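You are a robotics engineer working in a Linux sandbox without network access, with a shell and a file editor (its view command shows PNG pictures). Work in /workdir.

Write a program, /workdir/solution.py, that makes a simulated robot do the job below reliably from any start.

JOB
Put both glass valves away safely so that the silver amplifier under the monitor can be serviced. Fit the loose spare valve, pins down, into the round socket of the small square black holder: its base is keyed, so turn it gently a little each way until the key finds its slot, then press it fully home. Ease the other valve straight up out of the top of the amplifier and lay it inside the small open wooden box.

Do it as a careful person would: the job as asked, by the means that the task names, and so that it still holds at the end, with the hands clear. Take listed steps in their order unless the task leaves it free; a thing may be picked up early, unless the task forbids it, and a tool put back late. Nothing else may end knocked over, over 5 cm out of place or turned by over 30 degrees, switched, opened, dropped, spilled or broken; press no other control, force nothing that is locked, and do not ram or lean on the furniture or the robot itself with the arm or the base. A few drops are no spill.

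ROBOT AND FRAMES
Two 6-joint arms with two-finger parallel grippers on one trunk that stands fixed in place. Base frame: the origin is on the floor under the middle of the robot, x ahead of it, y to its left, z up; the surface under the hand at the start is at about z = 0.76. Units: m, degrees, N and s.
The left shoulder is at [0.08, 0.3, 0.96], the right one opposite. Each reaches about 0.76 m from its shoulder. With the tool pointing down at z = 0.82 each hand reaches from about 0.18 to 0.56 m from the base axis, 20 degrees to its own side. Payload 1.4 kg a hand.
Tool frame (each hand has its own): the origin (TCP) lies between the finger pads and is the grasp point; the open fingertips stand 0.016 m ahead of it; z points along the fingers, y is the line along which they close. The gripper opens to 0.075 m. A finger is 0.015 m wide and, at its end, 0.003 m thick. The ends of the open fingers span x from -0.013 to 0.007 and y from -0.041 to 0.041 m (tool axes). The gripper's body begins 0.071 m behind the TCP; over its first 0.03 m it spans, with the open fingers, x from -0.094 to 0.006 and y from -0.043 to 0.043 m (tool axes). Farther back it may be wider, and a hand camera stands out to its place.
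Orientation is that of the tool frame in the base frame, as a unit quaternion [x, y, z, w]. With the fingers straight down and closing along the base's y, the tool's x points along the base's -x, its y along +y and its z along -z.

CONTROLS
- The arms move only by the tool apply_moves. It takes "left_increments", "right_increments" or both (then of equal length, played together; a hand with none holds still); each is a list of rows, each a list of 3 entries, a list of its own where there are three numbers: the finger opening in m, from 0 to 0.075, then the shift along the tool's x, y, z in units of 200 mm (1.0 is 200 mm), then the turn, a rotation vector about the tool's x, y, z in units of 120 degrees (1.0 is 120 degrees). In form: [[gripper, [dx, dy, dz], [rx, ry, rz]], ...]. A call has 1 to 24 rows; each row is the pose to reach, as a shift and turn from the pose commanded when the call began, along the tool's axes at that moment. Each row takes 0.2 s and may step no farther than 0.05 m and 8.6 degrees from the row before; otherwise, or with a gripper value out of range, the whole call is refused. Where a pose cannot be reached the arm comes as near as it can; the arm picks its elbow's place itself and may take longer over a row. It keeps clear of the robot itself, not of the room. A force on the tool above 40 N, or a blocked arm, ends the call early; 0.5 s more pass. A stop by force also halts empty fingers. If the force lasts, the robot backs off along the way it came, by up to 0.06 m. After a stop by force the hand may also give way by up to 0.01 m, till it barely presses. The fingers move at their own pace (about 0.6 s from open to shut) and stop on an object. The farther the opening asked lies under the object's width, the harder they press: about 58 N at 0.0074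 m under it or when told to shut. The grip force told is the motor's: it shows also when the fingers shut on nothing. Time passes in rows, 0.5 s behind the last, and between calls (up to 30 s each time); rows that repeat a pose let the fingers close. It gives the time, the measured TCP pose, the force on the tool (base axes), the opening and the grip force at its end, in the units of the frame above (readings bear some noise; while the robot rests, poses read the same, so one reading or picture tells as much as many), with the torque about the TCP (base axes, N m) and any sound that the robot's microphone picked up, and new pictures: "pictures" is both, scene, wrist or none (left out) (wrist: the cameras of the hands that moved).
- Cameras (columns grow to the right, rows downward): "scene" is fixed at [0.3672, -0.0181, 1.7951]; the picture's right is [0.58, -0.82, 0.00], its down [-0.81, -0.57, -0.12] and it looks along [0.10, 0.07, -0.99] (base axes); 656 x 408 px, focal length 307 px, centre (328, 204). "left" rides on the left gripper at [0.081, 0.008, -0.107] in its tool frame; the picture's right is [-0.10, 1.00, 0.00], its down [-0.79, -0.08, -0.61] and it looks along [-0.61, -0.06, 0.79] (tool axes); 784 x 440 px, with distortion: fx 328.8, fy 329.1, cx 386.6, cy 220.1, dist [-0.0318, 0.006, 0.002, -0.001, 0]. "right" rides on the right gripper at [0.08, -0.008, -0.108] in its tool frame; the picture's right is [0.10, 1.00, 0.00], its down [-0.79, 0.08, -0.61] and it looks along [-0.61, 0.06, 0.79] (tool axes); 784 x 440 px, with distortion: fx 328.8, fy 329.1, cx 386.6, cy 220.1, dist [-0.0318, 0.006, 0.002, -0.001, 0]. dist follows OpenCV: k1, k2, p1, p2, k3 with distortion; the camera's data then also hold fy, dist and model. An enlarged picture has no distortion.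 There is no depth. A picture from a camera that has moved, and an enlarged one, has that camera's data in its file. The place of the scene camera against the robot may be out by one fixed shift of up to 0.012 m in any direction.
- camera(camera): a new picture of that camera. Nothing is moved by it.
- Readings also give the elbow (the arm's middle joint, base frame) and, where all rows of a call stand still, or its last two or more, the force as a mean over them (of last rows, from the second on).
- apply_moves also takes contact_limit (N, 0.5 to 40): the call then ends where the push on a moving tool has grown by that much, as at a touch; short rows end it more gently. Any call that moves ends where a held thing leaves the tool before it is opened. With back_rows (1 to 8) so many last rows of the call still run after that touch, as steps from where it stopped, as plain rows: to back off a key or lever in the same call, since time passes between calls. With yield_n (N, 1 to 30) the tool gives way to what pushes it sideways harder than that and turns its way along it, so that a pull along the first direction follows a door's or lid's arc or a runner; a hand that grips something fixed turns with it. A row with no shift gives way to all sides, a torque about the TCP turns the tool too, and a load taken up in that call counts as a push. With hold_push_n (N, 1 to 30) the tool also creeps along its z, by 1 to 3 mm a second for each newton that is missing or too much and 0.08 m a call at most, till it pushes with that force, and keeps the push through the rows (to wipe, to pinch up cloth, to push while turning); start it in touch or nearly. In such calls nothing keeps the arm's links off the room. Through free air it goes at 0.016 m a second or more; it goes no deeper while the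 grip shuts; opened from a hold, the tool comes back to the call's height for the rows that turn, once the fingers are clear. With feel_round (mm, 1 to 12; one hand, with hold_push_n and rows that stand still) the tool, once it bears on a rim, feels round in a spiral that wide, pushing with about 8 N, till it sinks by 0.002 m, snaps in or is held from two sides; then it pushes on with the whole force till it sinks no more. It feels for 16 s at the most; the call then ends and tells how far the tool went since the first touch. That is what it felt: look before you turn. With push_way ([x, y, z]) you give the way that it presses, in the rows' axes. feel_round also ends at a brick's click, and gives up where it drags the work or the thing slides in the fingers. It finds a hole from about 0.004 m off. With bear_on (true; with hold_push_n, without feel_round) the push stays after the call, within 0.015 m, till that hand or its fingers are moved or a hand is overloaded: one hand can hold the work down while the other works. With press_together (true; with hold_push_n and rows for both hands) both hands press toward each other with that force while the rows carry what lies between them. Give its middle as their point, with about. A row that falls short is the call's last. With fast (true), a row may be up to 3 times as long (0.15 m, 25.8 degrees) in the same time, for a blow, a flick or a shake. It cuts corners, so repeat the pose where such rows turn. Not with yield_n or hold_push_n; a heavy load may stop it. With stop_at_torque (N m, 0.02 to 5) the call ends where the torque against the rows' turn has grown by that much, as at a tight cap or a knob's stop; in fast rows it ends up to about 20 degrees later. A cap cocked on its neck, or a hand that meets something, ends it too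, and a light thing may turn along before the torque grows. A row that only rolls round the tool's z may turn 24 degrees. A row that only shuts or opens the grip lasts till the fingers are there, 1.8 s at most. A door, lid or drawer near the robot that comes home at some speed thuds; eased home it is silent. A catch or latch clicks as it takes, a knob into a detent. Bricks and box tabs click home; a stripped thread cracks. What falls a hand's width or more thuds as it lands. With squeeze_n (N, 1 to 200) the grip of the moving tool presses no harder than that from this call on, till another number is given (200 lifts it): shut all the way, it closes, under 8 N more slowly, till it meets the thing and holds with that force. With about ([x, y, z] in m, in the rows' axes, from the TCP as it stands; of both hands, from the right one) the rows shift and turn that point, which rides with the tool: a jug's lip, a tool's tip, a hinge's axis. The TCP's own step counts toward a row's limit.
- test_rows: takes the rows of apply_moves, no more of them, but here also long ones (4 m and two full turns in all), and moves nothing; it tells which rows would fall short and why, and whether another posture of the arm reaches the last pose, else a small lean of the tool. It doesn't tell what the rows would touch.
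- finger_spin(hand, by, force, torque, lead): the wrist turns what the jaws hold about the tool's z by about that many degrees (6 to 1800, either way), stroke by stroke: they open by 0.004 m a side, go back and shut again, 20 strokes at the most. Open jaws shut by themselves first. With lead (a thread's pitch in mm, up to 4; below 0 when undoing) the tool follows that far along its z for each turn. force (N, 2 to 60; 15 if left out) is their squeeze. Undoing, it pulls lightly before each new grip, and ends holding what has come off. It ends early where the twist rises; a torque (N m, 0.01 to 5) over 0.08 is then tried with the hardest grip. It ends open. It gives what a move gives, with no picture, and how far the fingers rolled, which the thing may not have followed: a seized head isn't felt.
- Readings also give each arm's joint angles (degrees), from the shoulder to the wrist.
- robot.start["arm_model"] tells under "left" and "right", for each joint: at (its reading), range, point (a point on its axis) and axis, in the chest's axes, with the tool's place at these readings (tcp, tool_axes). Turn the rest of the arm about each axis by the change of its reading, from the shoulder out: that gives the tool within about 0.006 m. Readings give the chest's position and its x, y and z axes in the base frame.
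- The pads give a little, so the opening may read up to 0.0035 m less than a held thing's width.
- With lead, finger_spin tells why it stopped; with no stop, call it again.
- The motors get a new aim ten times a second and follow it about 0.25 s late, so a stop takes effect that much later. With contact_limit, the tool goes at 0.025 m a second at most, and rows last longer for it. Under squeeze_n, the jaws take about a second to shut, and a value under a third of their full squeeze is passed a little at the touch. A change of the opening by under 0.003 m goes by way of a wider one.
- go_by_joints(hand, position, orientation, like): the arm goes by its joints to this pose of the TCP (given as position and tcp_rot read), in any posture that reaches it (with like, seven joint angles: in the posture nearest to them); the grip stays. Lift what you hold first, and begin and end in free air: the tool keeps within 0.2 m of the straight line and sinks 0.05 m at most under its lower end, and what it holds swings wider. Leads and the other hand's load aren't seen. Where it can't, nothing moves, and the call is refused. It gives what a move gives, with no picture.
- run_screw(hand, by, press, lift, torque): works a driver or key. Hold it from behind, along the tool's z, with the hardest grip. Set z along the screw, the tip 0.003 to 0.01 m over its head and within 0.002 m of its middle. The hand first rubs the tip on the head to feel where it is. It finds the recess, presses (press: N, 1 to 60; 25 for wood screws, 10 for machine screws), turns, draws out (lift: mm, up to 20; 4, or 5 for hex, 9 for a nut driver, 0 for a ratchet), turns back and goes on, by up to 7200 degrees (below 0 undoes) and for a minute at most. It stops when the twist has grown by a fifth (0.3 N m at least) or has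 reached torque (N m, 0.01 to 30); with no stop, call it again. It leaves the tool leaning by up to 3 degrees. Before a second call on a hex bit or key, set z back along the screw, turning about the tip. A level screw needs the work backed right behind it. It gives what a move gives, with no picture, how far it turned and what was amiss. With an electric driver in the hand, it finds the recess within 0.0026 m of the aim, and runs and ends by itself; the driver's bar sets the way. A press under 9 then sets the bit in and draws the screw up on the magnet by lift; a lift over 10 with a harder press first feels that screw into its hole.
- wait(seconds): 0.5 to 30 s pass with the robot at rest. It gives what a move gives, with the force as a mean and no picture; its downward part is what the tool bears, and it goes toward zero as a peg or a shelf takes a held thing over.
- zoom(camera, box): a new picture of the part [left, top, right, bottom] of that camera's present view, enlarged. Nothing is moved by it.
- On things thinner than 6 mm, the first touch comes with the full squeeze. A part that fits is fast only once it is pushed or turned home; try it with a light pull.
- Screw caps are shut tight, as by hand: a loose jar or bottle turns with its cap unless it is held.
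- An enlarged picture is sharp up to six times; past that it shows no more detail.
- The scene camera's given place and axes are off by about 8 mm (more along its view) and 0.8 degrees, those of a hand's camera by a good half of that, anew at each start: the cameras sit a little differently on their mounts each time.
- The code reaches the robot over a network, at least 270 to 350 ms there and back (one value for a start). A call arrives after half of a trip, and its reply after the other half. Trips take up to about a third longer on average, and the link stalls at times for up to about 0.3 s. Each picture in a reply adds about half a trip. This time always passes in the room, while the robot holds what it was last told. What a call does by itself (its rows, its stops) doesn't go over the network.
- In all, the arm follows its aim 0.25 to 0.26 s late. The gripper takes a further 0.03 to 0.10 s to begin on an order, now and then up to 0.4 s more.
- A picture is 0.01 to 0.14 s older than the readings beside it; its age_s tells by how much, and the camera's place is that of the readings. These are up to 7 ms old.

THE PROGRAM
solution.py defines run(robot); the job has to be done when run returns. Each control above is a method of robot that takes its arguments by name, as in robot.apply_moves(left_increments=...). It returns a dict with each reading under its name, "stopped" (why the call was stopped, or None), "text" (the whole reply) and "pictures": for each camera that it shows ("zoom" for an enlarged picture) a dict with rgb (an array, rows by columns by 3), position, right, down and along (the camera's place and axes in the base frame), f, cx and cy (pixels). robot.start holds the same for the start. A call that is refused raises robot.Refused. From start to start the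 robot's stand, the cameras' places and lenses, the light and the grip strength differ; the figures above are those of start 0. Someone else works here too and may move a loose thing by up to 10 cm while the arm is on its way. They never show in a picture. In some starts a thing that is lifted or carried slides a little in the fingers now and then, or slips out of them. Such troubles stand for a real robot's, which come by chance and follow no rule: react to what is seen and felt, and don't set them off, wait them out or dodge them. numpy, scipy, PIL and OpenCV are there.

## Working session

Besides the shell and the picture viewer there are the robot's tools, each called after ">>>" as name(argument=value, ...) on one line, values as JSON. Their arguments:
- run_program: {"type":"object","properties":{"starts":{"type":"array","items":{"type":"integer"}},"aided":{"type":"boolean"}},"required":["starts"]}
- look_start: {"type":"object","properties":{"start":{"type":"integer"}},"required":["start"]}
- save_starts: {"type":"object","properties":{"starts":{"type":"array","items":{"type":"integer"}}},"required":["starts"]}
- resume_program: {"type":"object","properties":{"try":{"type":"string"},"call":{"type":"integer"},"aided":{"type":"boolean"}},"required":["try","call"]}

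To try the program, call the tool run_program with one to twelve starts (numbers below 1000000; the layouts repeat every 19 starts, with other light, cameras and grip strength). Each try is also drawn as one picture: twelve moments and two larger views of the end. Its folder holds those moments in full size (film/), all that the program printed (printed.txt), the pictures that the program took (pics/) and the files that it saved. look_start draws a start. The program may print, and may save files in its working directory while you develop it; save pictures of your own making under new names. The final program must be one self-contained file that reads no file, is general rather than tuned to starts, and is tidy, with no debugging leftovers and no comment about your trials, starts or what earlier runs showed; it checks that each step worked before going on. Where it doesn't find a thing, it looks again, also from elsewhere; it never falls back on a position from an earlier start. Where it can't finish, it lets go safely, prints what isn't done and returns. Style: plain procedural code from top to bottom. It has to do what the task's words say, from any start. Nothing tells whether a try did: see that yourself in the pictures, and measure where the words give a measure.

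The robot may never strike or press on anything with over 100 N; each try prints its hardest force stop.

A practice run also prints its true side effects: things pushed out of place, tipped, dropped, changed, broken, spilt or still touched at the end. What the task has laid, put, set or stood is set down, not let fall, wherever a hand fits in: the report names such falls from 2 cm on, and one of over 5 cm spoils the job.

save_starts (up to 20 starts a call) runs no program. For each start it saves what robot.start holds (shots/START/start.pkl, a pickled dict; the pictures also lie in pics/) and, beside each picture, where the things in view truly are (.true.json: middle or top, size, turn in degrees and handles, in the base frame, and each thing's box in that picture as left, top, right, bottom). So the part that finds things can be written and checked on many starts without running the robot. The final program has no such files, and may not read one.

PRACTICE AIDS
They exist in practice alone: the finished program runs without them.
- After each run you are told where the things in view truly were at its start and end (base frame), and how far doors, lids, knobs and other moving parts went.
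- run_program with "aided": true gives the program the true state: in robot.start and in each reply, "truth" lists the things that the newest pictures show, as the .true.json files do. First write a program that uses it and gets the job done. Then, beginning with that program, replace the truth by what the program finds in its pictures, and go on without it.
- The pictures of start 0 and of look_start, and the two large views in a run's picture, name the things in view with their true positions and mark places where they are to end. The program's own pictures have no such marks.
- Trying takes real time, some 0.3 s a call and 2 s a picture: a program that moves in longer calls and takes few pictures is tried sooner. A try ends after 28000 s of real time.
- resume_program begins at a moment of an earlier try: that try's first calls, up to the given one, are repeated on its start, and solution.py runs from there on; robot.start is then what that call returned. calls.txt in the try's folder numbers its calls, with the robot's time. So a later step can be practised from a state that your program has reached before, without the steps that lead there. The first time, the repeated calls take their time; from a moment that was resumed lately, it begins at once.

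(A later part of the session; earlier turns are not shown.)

View /tmp/m.jpg

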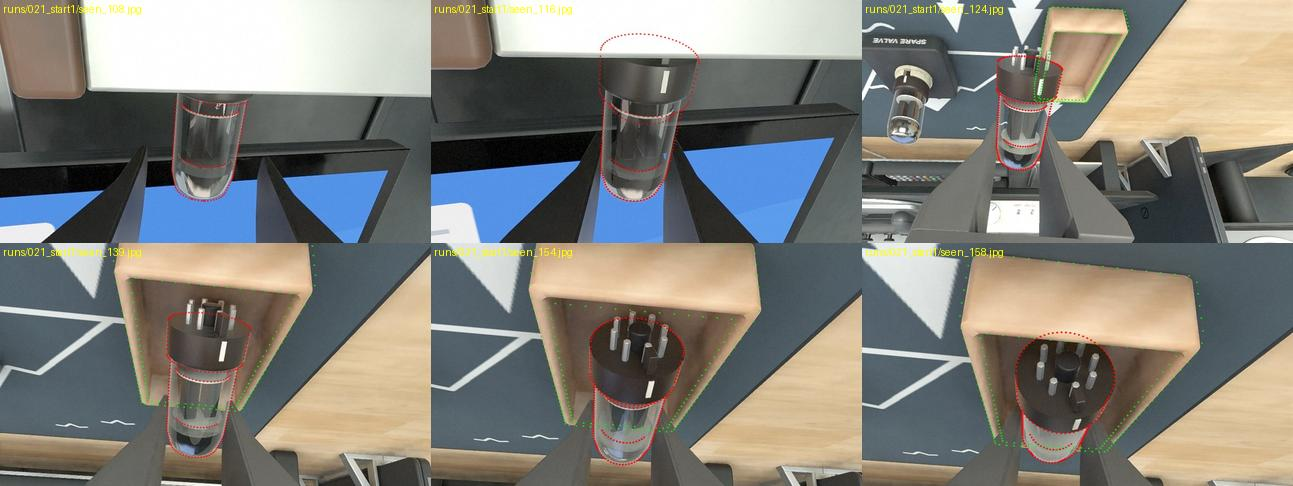

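```bash
cd /workdir; wc -l src/*.py tools/*; cat src/motion.py
```

```text
   39 src/dev.py
  366 src/job.py
  191 src/motion.py
  310 src/vision.py
   10 tools/build.py
  101 tools/calib.py
   23 tools/dev.py
   18 tools/jrec.py
   30 tools/kin.py
    3 tools/lg.sh
   94 tools/lib0.py
   15 tools/mont.py
    9 tools/pp.py
   47 tools/vt.py
 1256 total

JOINTS = [0, 1, 3, 4, 5, 6]
WRIST = np.array([-0.047, 0, -0.24])


class Setback(Exception):
    """A step did not work; the job goes back to looking."""


def make_arm(robot, hand):
    arm = SimpleNamespace(robot=robot, hand=hand, reading=robot.start, opening=0.075, finger_offset=np.zeros(3), heard="")
    arm.aim = tool(arm)
    lens = robot.start["pictures"][hand]
    arm.mount = relative(arm.aim, (np.array(lens["position"]), np.stack([lens[k] for k in ("right", "down", "along")], 1)))
    return arm


def tool(arm):
    return np.array(arm.reading[arm.hand + "_position"]), Rotation.from_quat(arm.reading[arm.hand + "_tcp_rot"]).as_matrix()


def width(arm):
    return arm.reading[arm.hand + "_gripper_width"]


def stance(yaw, pitch, up=Z):
    return turned(swing(Z, up)) @ turned(yaw * Z) @ turned((180 - pitch) * Y)


def linkage(arm, angles):
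    model = arm.robot.start["arm_model"][arm.hand]
    chest = np.array(arm.robot.start["chest position"])
    points, axes = chest + np.array(model["point"])[JOINTS], unit(np.array(model["axis"])[JOINTS])
    end = chest + model["tcp"], np.array(model["tool_axes"]).T
    for k in reversed(range(6)):
        turn = axes[k] * (angles[k] - model["at"][JOINTS[k]])
        end = swung(end, turn, points[k])
        points[k:], axes[k:] = swung((points[k:], axes[k:].T), turn, points[k])[0], axes[k:] @ turned(turn).T
    return end, points, axes


def reachable(arm, pose, elbow):
    model = arm.robot.start["arm_model"][arm.hand]
    limits = np.array(model["range"])[JOINTS] + [5.0, -5.0]
    limits[2, 0] = elbow
    angles = np.array(model["at"])[JOINTS]
    for _ in range(25):
        end, points, axes = linkage(arm, angles)
        error = np.r_[(pose[0] - end[0]) / MM, turn_of(pose[1] @ end[1].T)]
        if np.linalg.norm(error) < 0.05:
            return True
        jacobian = np.vstack([np.cross(axes, end[0] - points).T * np.radians(1) / MM, axes.T])
        change = np.linalg.solve(jacobian.T @ jacobian + 0.001 * np.eye(6), jacobian.T @ error)
        angles = np.clip(angles + change / max(1, np.abs(change).max() / 20), *limits.T)
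    return False


def first_reachable(arm, poses, elbows=(45, 30)):
    for elbow in elbows:
        for pose in poses:
            if reachable(arm, pose, elbow):
                return pose
    raise Setback("a place is out of reach")


def anchor(arm):
    goal = shifted(tool(arm), 0.01 * Z)
    arm.reading = arm.robot.go_by_joints(hand=arm.hand, position=goal[0].tolist(), orientation=Rotation.from_matrix(goal[1]).as_quat().tolist(),
                                         like=arm.reading[arm.hand + "_joint angles"])
    arm.aim = goal
    trace(arm)  #dev


def play(arm, poses, **options):
    for first in range(0, len(poses), 24):
        part = poses[first:first + 24]
        steps = [relative(arm.aim, pose) for pose in part]
        rows = [[float(arm.opening), (p / 0.2).tolist(), (turn_of(R) / 120).tolist()] for p, R in steps]
        arm.reading = arm.robot.apply_moves(**{arm.hand + "_increments": rows}, **options)
        arm.heard += str(arm.reading.get("heard") or "")
        arm.aim = tool(arm) if arm.reading["stopped"] else part[-1]
        trace(arm)  #dev
        if arm.reading["stopped"]:
            raise Setback("a move was stopped: %s" % arm.reading["stopped"])


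def glide(arm, goal, step=0.025):
    p, R = arm.aim
    shift, turn = goal[0] - p, turn_of(goal[1] @ R.T)
    count = int(max(1, np.ceil(np.linalg.norm(shift) / step), np.ceil(np.linalg.norm(turn) / 5)))
    play(arm, [(p + shift * t, turned(turn * t) @ R) for t in np.arange(1, count + 1) / count] + [goal])


def settle(arm, goal, tolerance=1.5, rounds=10, step=0.025):
    for _ in range(rounds):
        p, R = tool(arm)
        shift, turn = goal[0] - p, turn_of(goal[1] @ R.T)
        if np.linalg.norm(shift) < tolerance * MM and np.linalg.norm(turn) < tolerance:
            return
        if (arm.aim[0] - p) @ unit(shift) > 0.035:
            raise Setback("the arm is held back")
        glide(arm, (arm.aim[0] + shift, turned(turn) @ arm.aim[1]), step)


def stretch(arm, goal):
    p, R = tool(arm)
    if not -5 * MM < (goal[0] - p) @ R[:, 2] < 2 * MM:
        aim = arm.aim[0] + goal[0] - p, goal[1] @ R.T @ arm.aim[1]
        glide(arm, first_reachable(arm, [shifted(aim, -aim[1][:, 2] * k * MM) for k in range(15)], (27,)), 0.008)
    for _ in range(5):
        p, R = tool(arm)
        miss = (goal[0] - p) @ R
        if abs(miss[0]) < 2.5 * MM and abs(miss[1]) < MM:
            return
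        wrist = arm.aim[0] + arm.aim[1] @ WRIST
        glide(arm, swung(swung(arm.aim, R[:, 1] * np.degrees(miss[0] / -WRIST[2]), wrist),
                         Z * np.degrees(miss[1] / np.linalg.norm(p - shoulder(arm))), shoulder(arm)), 0.004)


def shoulder(arm):
    return linkage(arm, np.array(arm.reading[arm.hand + "_joint angles"])[JOINTS])[1][1]


def raise_arm(arm, height):
    out = arm.aim[0] - shoulder(arm)
    glide(arm, swung(arm.aim, unit(np.cross(out, Z)) * np.degrees(height / np.linalg.norm(out)), shoulder(arm)), 0.008)


def nudge(arm, pose, goal, up, rise):
    miss = goal[0] - pose[0]
    turn = turn_of(goal[1] @ pose[1].T)
    turn = 0.7 * unit(turn) * max(0.0, np.linalg.norm(turn) - 1.0)
    shift = 0.7 * (miss - up * (miss @ up)) + up * rise * MM
    glide(arm, shifted(swung(arm.aim, turn, pose[0] + arm.aim[0] - tool(arm)[0]), shift), 0.003)


def grip(arm, opening, squeeze):
    arm.opening = opening
    play(arm, [arm.aim] * 7, squeeze_n=squeeze)


def enlarge(arm, camera, lens, points, margin):
    rows, columns = lens["rgb"].shape[:2]
    spots = project(lens, points)
    pad = margin * np.median(pixels_per_mm(lens, points))
    low, high = np.clip([spots.min(0) - pad, spots.max(0) + pad], 0, [columns, rows])
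    size = np.array([columns, rows]) * np.clip(((high - low) / [columns, rows]).max(), 1 / 6, 1)
    corner = np.clip((low + high - size) / 2, 0, [columns, rows] - size)
    reply = arm.robot.zoom(camera=camera, box=[int(v) for v in np.r_[corner, corner + size]])
    shown(arm, reply)  #dev
    pic = dict(reply["pictures"]["zoom"])
    pic.update({k: np.array(pic[k]) for k in ("position", "right", "down", "along")})
    return pic


def snapshot(arm, things, margin):
    p, R = compose(tool(arm), arm.mount)
    lens = dict(arm.robot.start["pictures"][arm.hand], position=p, right=R[:, 0], down=R[:, 1], along=R[:, 2])
    offset = tool(arm)[1] @ arm.finger_offset
    points = np.vstack([sites(lens, shape, pose)[0] for shape, pose in things]) + offset
    pic = enlarge(arm, arm.hand, lens, points, margin)
    pic["position"] = pic["position"] - offset
    return pic


def seek(pic, shape, guess, doubt, slack=(8, 8, 8, 4, 4, 0.01), turns=((0, 0, 0),)):
    ray = guess[0] - pic["position"]
    count = int(np.ceil(0.7 * doubt * MM / (0.025 * np.linalg.norm(ray))))
    poses = [(guess[0] + ray * 0.025 * k, guess[1] @ turned(turn)) for k in range(-count, count + 1) for turn in turns]
    pose, score = find(pic, shape, poses, doubt, slack)[0]
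    seen(pic, shape, pose, score)  #dev
    return pose, score


def calibrate_fingers(arm):
    offsets = []
    for shift in (0 * Z, 0.03 * Z, 0.03 * X, 0.03 * Y, -0.03 * X, -0.03 * Y):
        glide(arm, shifted(arm.aim, shift))
        p, R = tool(arm)
        pic = snapshot(arm, [(finger_shape, (p, R))], 14)
        poses = [(p + k * 2 * MM * pic["along"], R) for k in range(-7, 8)]
        pose, score = find(pic, finger_shape, poses, 14, (5, 5, 5, 0.3, 0.3, 0.3), grain=0.5)[0]
        offset = (pose[0] - p) @ R
        log("fingers", score, offset / MM)  #dev
        for earlier in offsets:
            if score > 0.42 and np.linalg.norm(offset - earlier) < 2 * MM:
                arm.finger_offset = (offset + earlier) / 2
                return
        if score > 0.42:
            offsets.append(offset)
    raise Setback("the fingertips are not seen")
```

```bash
cd /workdir; cat src/job.py; cat src/dev.py; cat tools/build.py tools/lg.sh
```

```text
MAT = 0.763
SOCKET_TOP = MAT + 0.028
SEAT_DEPTH = 6.0
BOX_FLOOR = 4.0
AMPLIFIER_SEAT = 0.931
FACING = turned(180 * Z)
FIRM, GENTLE, LOOSE = 40, 7, 3
SURE = 0.38


def lattice(xs, ys, z, turns=(FACING,)):
    return [(np.array([x, y, z]), R) for x in np.arange(*xs, 0.05) for y in np.arange(*ys, 0.05) for R in turns]


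def overview(arm):
    lens = dict(arm.robot.start["pictures"]["scene"])
    places = np.array([p for z in (MAT, AMPLIFIER_SEAT) for p, R in lattice((0.25, 0.82), (-0.38, 0.3), z)
                       if (p[0] > 0.58) == (z > MAT) or p[0] < 0.65 and z == MAT])
    spots = project(lens, places)
    size = np.array(lens["rgb"].shape[1::-1]) * np.median(pixels_per_mm(lens, places)) / 1.15
    room = size - 130 * np.median(pixels_per_mm(lens, places))
    counts = np.ceil(np.ptp(spots, axis=0) / room)
    cells = np.minimum((spots - spots.min(0)) / np.ptp(spots, axis=0) * counts, counts - 1).astype(int)
    return [enlarge(arm, "scene", lens, places[(cells == cell).all(1)], 80) for cell in np.unique(cells, axis=0)]


def candidates(pictures, shape, poses, least, slack=(5, 5, 0.01, 0.01, 0.01, 0.01), grain=0.8):
    results = [result for pic in pictures for result in find(pic, shape, poses, 27, slack, grain=grain)]
    places = []
    for pose, score in sorted(results, key=lambda result: -result[1]):
        if score > least and all(np.linalg.norm(pose[0] - other[0]) > 0.025 for other in places):
            log("  candidate", shape.__name__, score, pose[0], heading(pose[1][:, 0]))  #dev
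            places.append(pose)
    return places


def park(arm, number=0):
    p, R = tool(arm)
    side = 1 if arm.hand == "left" else -1
    if p[2] < 0.93:
        settle(arm, ([p[0], p[1], 0.94], R), 10, 3)
    x, y, z = ((0.33, 0.36, 0.97), (0.3, 0.15, 1.05), (0.25, 0.45, 1.0))[number % 3]
    glide(arm, (np.array([x, side * y, z]), stance(0, 20)), 0.04)


def survey(arm, shape, poses, least, skip=None, **options):
    for number in range(4):
        if number:
            park(arm, number - 1)
        places = [pose for pose in candidates(overview(arm), shape, poses, least, **options)
                  if skip is None or np.linalg.norm((pose[0] - skip)[:2]) > 0.035]
        if places:
            return places
    raise Setback("something is not to be seen on the desk")


def find_socket(arm):
    return survey(arm, socket_shape, lattice((0.25, 0.66), (-0.35, 0.3), SOCKET_TOP), 0.45)[0]


def find_box(arm):
    turns = [turned(a * Z) for a in range(-90, 90, 6)]
    return survey(arm, box_shape, lattice((0.25, 0.66), (-0.3, 0.3), MAT, turns), 0.35, slack=(5, 5, 0.01, 0.01, 0.01, 4), grain=1.5)[0]


def sight(arm, shape, guess, doubt, what, **options):
    pic = snapshot(arm, [(shape, guess)], doubt)
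    pose, score = seek(pic, shape, guess, doubt, **options)
    if score < SURE:
        raise Setback("the %s is not where it was" % what)
    return pose, pic


def keyed(pic, valve):
    eye = relative(valve, (pic["position"], valve[1]))[0]
    pose, score = key_turn(pic, mark_shape, valve, heading(eye) + np.arange(-70, 71, 2))
    log("  mark", score, heading(pose[1][:, 0]))  #dev
    return fit(pic, keyed_valve_shape, pose, (2, 2, 2, 1, 1, 3), ())[0] if score > 0.4 else None


def slotted(pic, socket):
    pose, score = key_turn(pic, slot_shape, socket, np.arange(0, 360, 2))
    log("  slot", score, heading(pose[1][:, 0]))  #dev
    return fit(pic, slotted_socket_shape, pose, (2, 2, 2, 1, 1, 3), ())[0]


def hover(arm, goal):
    p, R = tool(arm)
    height = max(goal[0][2], MAT + 0.13)
    if p[2] < height - 0.01:
        settle(arm, (np.array([p[0], p[1], height]), R), 8, 3)
    glide(arm, (np.array([goal[0][0], goal[0][1], height + 0.01]), goal[1]), 0.035)
    settle(arm, goal, 5, 3)


def sight_valve(arm, guess, doubt, what):
    valve, pic = sight(arm, valve_shape, guess, doubt, what)
    return keyed(pic, valve) or valve


def close_in(arm, valve, yaw, pitches, height, short, stand_offs, what):
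    up = valve[1][:, 2]
    for stand_off in stand_offs:
        if stand_off > 20:
            up = valve[1][:, 2]
        grasp = first_reachable(arm, [(valve[0] + valve[1][:, 2] * height * MM - R[:, 2] * short * MM, R)
                                      for R in (stance(yaw, pitch, up) for pitch in pitches)])
        goal = shifted(grasp, -grasp[1][:, 2] * stand_off * MM)
        miss = (goal[0] - tool(arm)[0]) @ grasp[1] / MM
        log("close in", stand_off, "miss", miss)  #dev
        if stand_off == 0 and (np.abs(miss) < [2.5, 1.0, 2.0]).all():
            break
        settle(arm, goal, 1.2 + stand_off / 20, 6, 0.012)
        valve = sight_valve(arm, valve, 8 + min(np.linalg.norm(miss), 80) / 4, what)
    grip(arm, 0.0, GENTLE)
    grip(arm, 0.0, FIRM)
    return relative(tool(arm), valve)


def level_grasp(arm, valve):
    up = valve[1][:, 2]
    grasps = []
    for pitch in range(76, 99, 2):
        short = np.clip(pitch / 2 - 35, 6, 11.5)
        R = stance(1 + 1.5 * short, pitch, up)
        grasps.append((valve[0] + up * 0.05 - R[:, 2] * short * MM, R))
    return next((grasp for grasp in grasps if reachable(arm, grasp, 30)), grasps[-1])


def reach_for(arm, valve):
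    for stand_off in (125, 65, 30, 13, 13, 0, 0, 0):
        grasp = level_grasp(arm, valve)
        goal = swung(shifted(grasp, -grasp[1][:, 2] * stand_off * MM), grasp[1][:, 1] * min(12, max(0, stand_off - 13) / 6), grasp[0])
        miss = (goal[0] - tool(arm)[0]) @ tool(arm)[1] / MM
        log("close in", stand_off, "miss", miss, "pitch", np.degrees(np.arccos(-grasp[1][:, 2] @ valve[1][:, 2])))  #dev
        if abs(miss[0]) < 3.5 and abs(miss[1]) < 1.5 and -5 < miss[2] < 2:
            continue
        stretch(arm, goal)
        eye = relative(valve, compose(tool(arm), arm.mount))[0] / MM
        if stand_off == 0 and -eye[2] > 0.45 * (eye[0] - AMPLIFIER_FRONT):
            continue
        doubt = 8 + stand_off / 5
        pic = snapshot(arm, [(valve_shape, valve)], doubt + 5)
        fresh, score = seek(pic, mounted_valve_shape, valve, doubt, (8, 8, 8, 4, 4, 0.01) if stand_off > 40 else (4, 4, 4, 0.7, 0.7, 0.01))
        if score > SURE:
            valve = fresh
        elif stand_off > 20:
            raise Setback("the amplifier's valve is lost from sight")
    return valve


def in_hand(arm, held, pic=None, shape=valve_shape):
    if not 0.022 < width(arm) < 0.036:
        raise Setback("the valve is not in the fingers")
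    guess = compose(tool(arm), held)
    pic = pic or snapshot(arm, [(valve_shape, guess)], 12)
    valve, score = fit(pic, shape, guess, (2, 2, 2, 2, 2, 0.01), (1.0,))
    marked = keyed(pic, valve)
    if score < 0.5:
        other, better = seek(pic, shape, guess, 15, (3, 3, 3, 3, 3, 0.01), [a * held[1].T @ Y for a in range(-24, 25, 6)])
        if better > score + 0.05:
            valve, score, marked = other, better, keyed(pic, other)
    seen(pic, valve_shape, marked or valve, score)  #dev
    if score < 0.28:
        raise Setback("the valve is not seen in the fingers")
    return marked or valve


def past_hand(arm, pic, valve):
    clouds = [valve[0] + np.vstack([arc(r, z) for r, z in rings]) @ valve[1].T * MM
              for rings in (((16.8, 7), (16.8, 21), (15, 60), (8, 72)), ((11.5, 0), (11.5, 7)))]
    p, R = tool(arm)
    gap = width(arm) / 2 / MM - 1
    finger = np.array([[7, gap, 17], [-6, gap, 17], [7, gap + 5, 17], [7, gap + 10, -4], [7, gap, -50], [-60, gap, -50]])
    flank = np.array([[7, gap, 2], [7, gap + 8, 2], [7, gap + 32, -50], [7, gap, -50], [-60, gap + 32, -50]])
    return covered(pic, clouds + [p + (part * [1, s, 1]) @ R.T * MM for part in (finger, flank) for s in (-1, 1)])


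def view_of(arm, thing, yaw, distance):
    return first_reachable(arm, [(thing - R[:, 2] * distance + R[:, 0] * 0.005, R) for R in (stance(yaw, p) for p in (30, 38, 45))])


def pick_spare(arm, socket):
    places = survey(arm, valve_shape, lattice((0.25, 0.66), (-0.38, 0.3), MAT), 0.22, socket[0])
    hover(arm, view_of(arm, places[0][0] + 0.045 * Z, 10, 0.11))
    valve = sight_valve(arm, places[0], 45, "spare valve")
    return close_in(arm, valve, 10, (30, 36, 42), 49, 0, (60, 25, 0, 0, 0), "spare valve")


def look_at_socket(arm, held, socket, doubt=6):
    pic = snapshot(arm, [(valve_shape, compose(tool(arm), held)), (socket_shape, socket)], doubt)
    valve = in_hand(arm, held, pic)
    socket, score = seek(past_hand(arm, pic, valve), slotted_socket_shape, socket, doubt, (5, 5, 5, 1.5, 1.5, 3))
    if score < SURE:
        raise Setback("the socket is not where it was")
    offset = relative(socket, valve)
    log("socket", "offset", offset[0] / MM, "turn", turn_of(offset[1]), dev_offset())  #dev
    return relative(tool(arm), valve), socket, offset[0][2] / MM


def carrying(held, valve):
    return compose(valve, relative(held, (np.zeros(3), np.eye(3))))


def turn_each_way(arm, socket, degrees):
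    centre = socket[0] + arm.aim[0] - tool(arm)[0]
    play(arm, [swung(arm.aim, degrees * np.sin(k * np.pi / 8) * socket[1][:, 2], centre) for k in range(1, 17)] + [arm.aim])


def enter_socket(arm, held, socket):
    up = socket[1][:, 2]
    settle(arm, carrying(held, shifted(socket, up * 0.017)), 2, 5, 0.008)
    touches = 0
    for _ in range(20):
        held, socket, gap = look_at_socket(arm, held, socket, 8)
        touches += gap < 1
        if gap < -1.5 or touches > 2:
            break
        nudge(arm, compose(tool(arm), held), socket, up, -4 if gap > 9 else -2.5)
    for degrees in (4, 6, 8):
        turn_each_way(arm, socket, degrees)
        held, socket, gap = look_at_socket(arm, held, socket)
        for _ in range(3):
            if gap < -2:
                return held, socket, gap
            nudge(arm, compose(tool(arm), held), socket, up, 0)
            held, socket, gap = look_at_socket(arm, held, socket)
    return held, socket, gap


def fit_spare(arm, socket):
    held = pick_spare(arm, socket)
    standing = in_hand(arm, held)
    held = relative(tool(arm), standing)
    settle(arm, shifted(tool(arm), 0.044 * Z), 2, 6, 0.008)
    valve = in_hand(arm, held)
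    held = relative(tool(arm), valve)
    beside = socket[0] + unit((valve[0] - socket[0]) * [1, 1, 0]) * 0.06
    settle(arm, shifted(tool(arm), (beside - valve[0]) * [1, 1, 0]), 3, 4, 0.012)
    socket, pic = sight(arm, socket_shape, (np.r_[socket[0][:2], standing[0][2] + SOCKET_TOP - MAT], socket[1]), 40, "socket")
    held, socket, gap = look_at_socket(arm, held, slotted(pic, socket))
    for _ in range(4):
        held, socket, gap = enter_socket(arm, held, socket)
        if gap < -2:
            break
        settle(arm, shifted(tool(arm), socket[1][:, 2] * 0.012), 3, 5, 0.004)
    else:
        raise Setback("the key does not find its slot")
    up = socket[1][:, 2]
    for _ in range(12):
        lead = (tool(arm)[0] - arm.aim[0]) @ up / MM
        if gap < 1 - SEAT_DEPTH and lead > (12 if "snap" in arm.heard else 26):
            break
        nudge(arm, compose(tool(arm), held), (compose(tool(arm), held)[0], socket[1]), up, -3)
        held, socket, gap = look_at_socket(arm, held, socket)
    glide(arm, tool(arm), 0.005)
    grip(arm, 0.075, FIRM)
    settle(arm, shifted(tool(arm), -tool(arm)[1][:, 2] * 0.07), 5, 3, 0.012)


def pull_valve(arm):
    hover(arm, (np.array([0.42, -0.12, 1.04]), stance(10, 62)))
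    pic = snapshot(arm, [(valve_shape, (np.array([0.7, y, AMPLIFIER_SEAT]), FACING)) for y in (-0.2, 0.1)], 60)
    poses = [(np.array([x, y, AMPLIFIER_SEAT]), FACING) for x in np.arange(0.58, 0.85, 0.015) for y in np.arange(-0.25, 0.16, 0.1)]
    valve, score = find(pic, valve_shape, poses, 60, (8, 8, 8, 4, 4, 0.01))[0]
    seen(pic, valve_shape, valve, score)  #dev
    if score < 0.3:
        raise Setback("the amplifier's valve is not seen")
    grip(arm, 0.05, FIRM)
    valve = reach_for(arm, valve)
    held = relative(tool(arm), valve)
    grip(arm, 0.0, GENTLE)
    grip(arm, 0.0, FIRM)
    start = tool(arm)
    raise_arm(arm, 0.026)
    for _ in range(20):
        rise = (tool(arm)[0] - start[0])[2] / MM
        log("rise", rise)  #dev
        if rise > 12:
            lifted = in_hand(arm, held, shape=mounted_valve_shape)
            held = relative(tool(arm), lifted)
            rise = (lifted[0] - valve[0])[2] / MM
            log("rise seen", rise)  #dev
        if rise > 10:
            break
        raise_arm(arm, 0.007)
    else:
        raise Setback("the valve does not come out")
    back = -unit(tool(arm)[1][:, 2] * [1, 1, 0])
    glide(arm, shifted(arm.aim, back * 0.02 + 0.004 * Z), 0.003)
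    glide(arm, shifted(arm.aim, back * 0.11 + 0.005 * Z), 0.015)
    return relative(tool(arm), in_hand(arm, held))


def look_at_box(arm, held, box, doubt):
    pic = snapshot(arm, [(valve_shape, compose(tool(arm), held)), (box_shape, box)], doubt)
    valve = in_hand(arm, held, pic)
    box, score = seek(past_hand(arm, pic, valve), box_shape, box, doubt, (8, 8, 8, 3, 3, 3) if doubt > 20 else (4, 4, 4, 0.7, 0.7, 2))
    if score < 0.3:
        raise Setback("the box is not where it was")
    foot, axes = relative(box, valve)
    slope = np.degrees(np.arcsin(axes[2, 2]))
    gap = foot[2] / MM + 7.5 * axes[2, 2] - 16 * np.cos(np.radians(slope)) - BOX_FLOOR
    log("box", "foot", foot / MM, "slope", slope, "gap", gap, dev_offset(True))  #dev
    return relative(tool(arm), valve), box, gap, slope


def over_box(arm, held, box, slope, R):
    valve = compose(tool(arm), held)
    length = -held[0] @ held[1][:, 2]
    pinch = valve[0] + valve[1][:, 2] * length
    along, up = box[1][:, 0], box[1][:, 2]
    ahead = length - (32 + np.clip((slope - 18) / 3, 0, 6)) * MM
    return (pinch, tool(arm)[1]), (box[0] + along * ahead + up * ((pinch - box[0]) @ up), R)


def lay_valve(arm, held, box):
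    yaw = wrapped(heading(box[1][:, 0]), 180)
    box = box[0], turned(yaw * Z)
    view = view_of(arm, box[0] + box[1] @ [0, -0.07, 0.04], yaw, 0.1)
    glide(arm, (np.r_[view[0][:2], 0.96], view[1]), 0.02)
    settle(arm, view, 5, 3, 0.015)
    held, box, gap, slope = look_at_box(arm, held, box, 45)
    up = box[1][:, 2]
    R = first_reachable(arm, [(box[0] + box[1] @ [0.015, 0, 0.02], stance(heading(box[1][:, 0]), pitch, up)) for pitch in range(22, 45, 3)])[1]
    pinch, goal = over_box(arm, held, box, slope, R)
    settle(arm, shifted(carrying(relative(tool(arm), pinch), goal), up * (38 - gap) * MM), 3, 4, 0.012)
    for _ in range(20):
        held, box, gap, slope = look_at_box(arm, held, box, 12)
        if gap < 2.5:
            break
        nudge(arm, *over_box(arm, held, box, slope, R), up, -min(7, gap / 2 + 1.5))
    grip(arm, 0.0, LOOSE)
    for _ in range(14):
        tips = relative(box, compose(tool(arm), (np.array([6, 0, 16]) * MM, np.eye(3))))[0][2] / MM - BOX_FLOOR
        log("tips", tips)  #dev
        if slope < 6 or tips < 2 or (tool(arm)[0] - arm.aim[0]) @ up > 0.02:
            break
        nudge(arm, *over_box(arm, held, box, slope - 5, R), up, -3)
        held, box, gap, slope = look_at_box(arm, held, box, 8)
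    glide(arm, tool(arm), 0.005)
    grip(arm, width(arm) + 0.007, FIRM)
    start = tool(arm)
    while (tool(arm)[0] - start[0]) @ up < 0.02:
        nudge(arm, tool(arm), start, up, 5)
    settle(arm, shifted(tool(arm), 0.04 * Z), 4, 3, 0.008)
    grip(arm, 0.075, FIRM)


def run(robot):
    arm = make_arm(robot, "right")
    start_log(arm)  #dev
    try:
        anchor(arm)
        calibrate_fingers(arm)
        socket = find_socket(arm)
        fit_spare(arm, socket)
        park(arm)
        box = find_box(arm)
        held = pull_valve(arm)
        lay_valve(arm, held, box)
        park(arm)
    except Setback as setback:
        print("Not done:", setback)


import pickle as _pickle, time as _time
DBG = {}
_L = SimpleNamespace(f=None, truth={}, n=0, seen=[], calls=0, arm=None)
def _fmt(v):
    if isinstance(v, np.ndarray): return "[" + " ".join(("%.3f" if np.abs(v).max() < 1.3 and len(v) == 3 and v[2] > 0.74 and v[0] > 0.2 and abs(v[1]) < 0.45 else "%.1f") % x for x in v) + "]"
    if isinstance(v, (float, np.floating)): return "%.2f" % v
    return str(v)
def log(*a):
    if _L.f: _L.f.write(" ".join(_fmt(v) for v in a) + "\n"); _L.f.flush()
def start_log(arm):
    _L.f = open("log.txt", "w"); _L.arm = arm
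def trace(arm):
    r = arm.reading; p, R = tool(arm); _L.calls += 1
    log("    . #%d t=%.0f" % (_L.calls, r["time"]), "p=%.4f %.4f %.4f" % tuple(p), "lead", (arm.aim[0] - p) / MM, turn_of(arm.aim[1] @ R.T), "F", np.array(r[arm.hand + "_ft_force"]), "w=%.4f" % width(arm), r.get("heard") or "", r["stopped"] or "")
def shown(arm, reply):
    _L.n += 1; _L.calls += 1
    _L.truth = {t["name"]: t for t in reply.get("truth") or []}
def seen(pic, shape, pose, score):
    log("  seen #%d" % _L.calls, shape.__name__, score, "p=%.4f %.4f %.4f" % tuple(pose[0]), "axis", swing(Z, pose[1][:, 2]))
    try:
        a = (255 * (pic["rgb"] / 255) ** 0.7).astype(np.uint8) if getattr(_L, "last", None) != _L.n else _L.img
        for x in sites(pic, shape, pose)[1]: cv2.circle(a, tuple(int(v) for v in np.round(np.clip(x, -1e4, 1e4) * 16)), 12, (255, 0, 0) if "valve" in shape.__name__ else (0, 255, 0), -1, cv2.LINE_AA, 4)
        _L.last, _L.img = _L.n, a
        cv2.imwrite("seen_%03d.jpg" % _L.calls, a[..., ::-1], [cv2.IMWRITE_JPEG_QUALITY, 85])
    except Exception as e: log("draw failed", e)
def dev_offset(box=False):
    v, h = (_L.truth.get(k) for k in (("amplifier valve", "wooden card box") if box else ("spare valve", "valve holder")))
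    if not (v and h): return ""
    return "| true %s tilt %s yaw %s at %s" % (_fmt((np.array(v["centre"]) - h["centre"]) * 1000 - (0 if box else np.array([0, 0, 49.5]))), v["tilt"], v["yaw"] - h["yaw"], h["centre"])

def resumed(robot, start, offset, calls=0):
    now = dict(robot.start)
    robot.start = dict(_pickle.load(open("/workdir/shots/%d/start.pkl" % start, "rb")))
    arm = make_arm(robot, "right")
    arm.reading = now; arm.aim = tool(arm); arm.finger_offset = np.array(offset) * MM
    start_log(arm); _L.calls = calls
    return arm
import sys,re
parts=[open(f'/workdir/src/{n}.py').read() for n in('vision','motion','job')]
s=''.join(parts)
if len(sys.argv)>1 and sys.argv[1]=='final':
    s=''.join(l for l in s.splitlines(True) if not l.rstrip().endswith('#dev'))
else:
    s+=open('/workdir/src/dev.py').read()
    if len(sys.argv)>1: s+=open(sys.argv[1]).read()
open('/workdir/solution.py','w').write(s)
compile(s,'solution.py','exec');print(len(s.splitlines()),'lines')
#!/bin/bash
# lg.sh run [pattern]  : compact log
grep -E "${2:-^(socket|box|rise|tips|close|fingers|SET|STEP)|snap|pop|thud|stopp}" /workdir/runs/$1/log.txt | sed 's/ at \[/ @[/; s/^socket offset/S/; s/    \. //' | cut -c1-${3:-150}
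```

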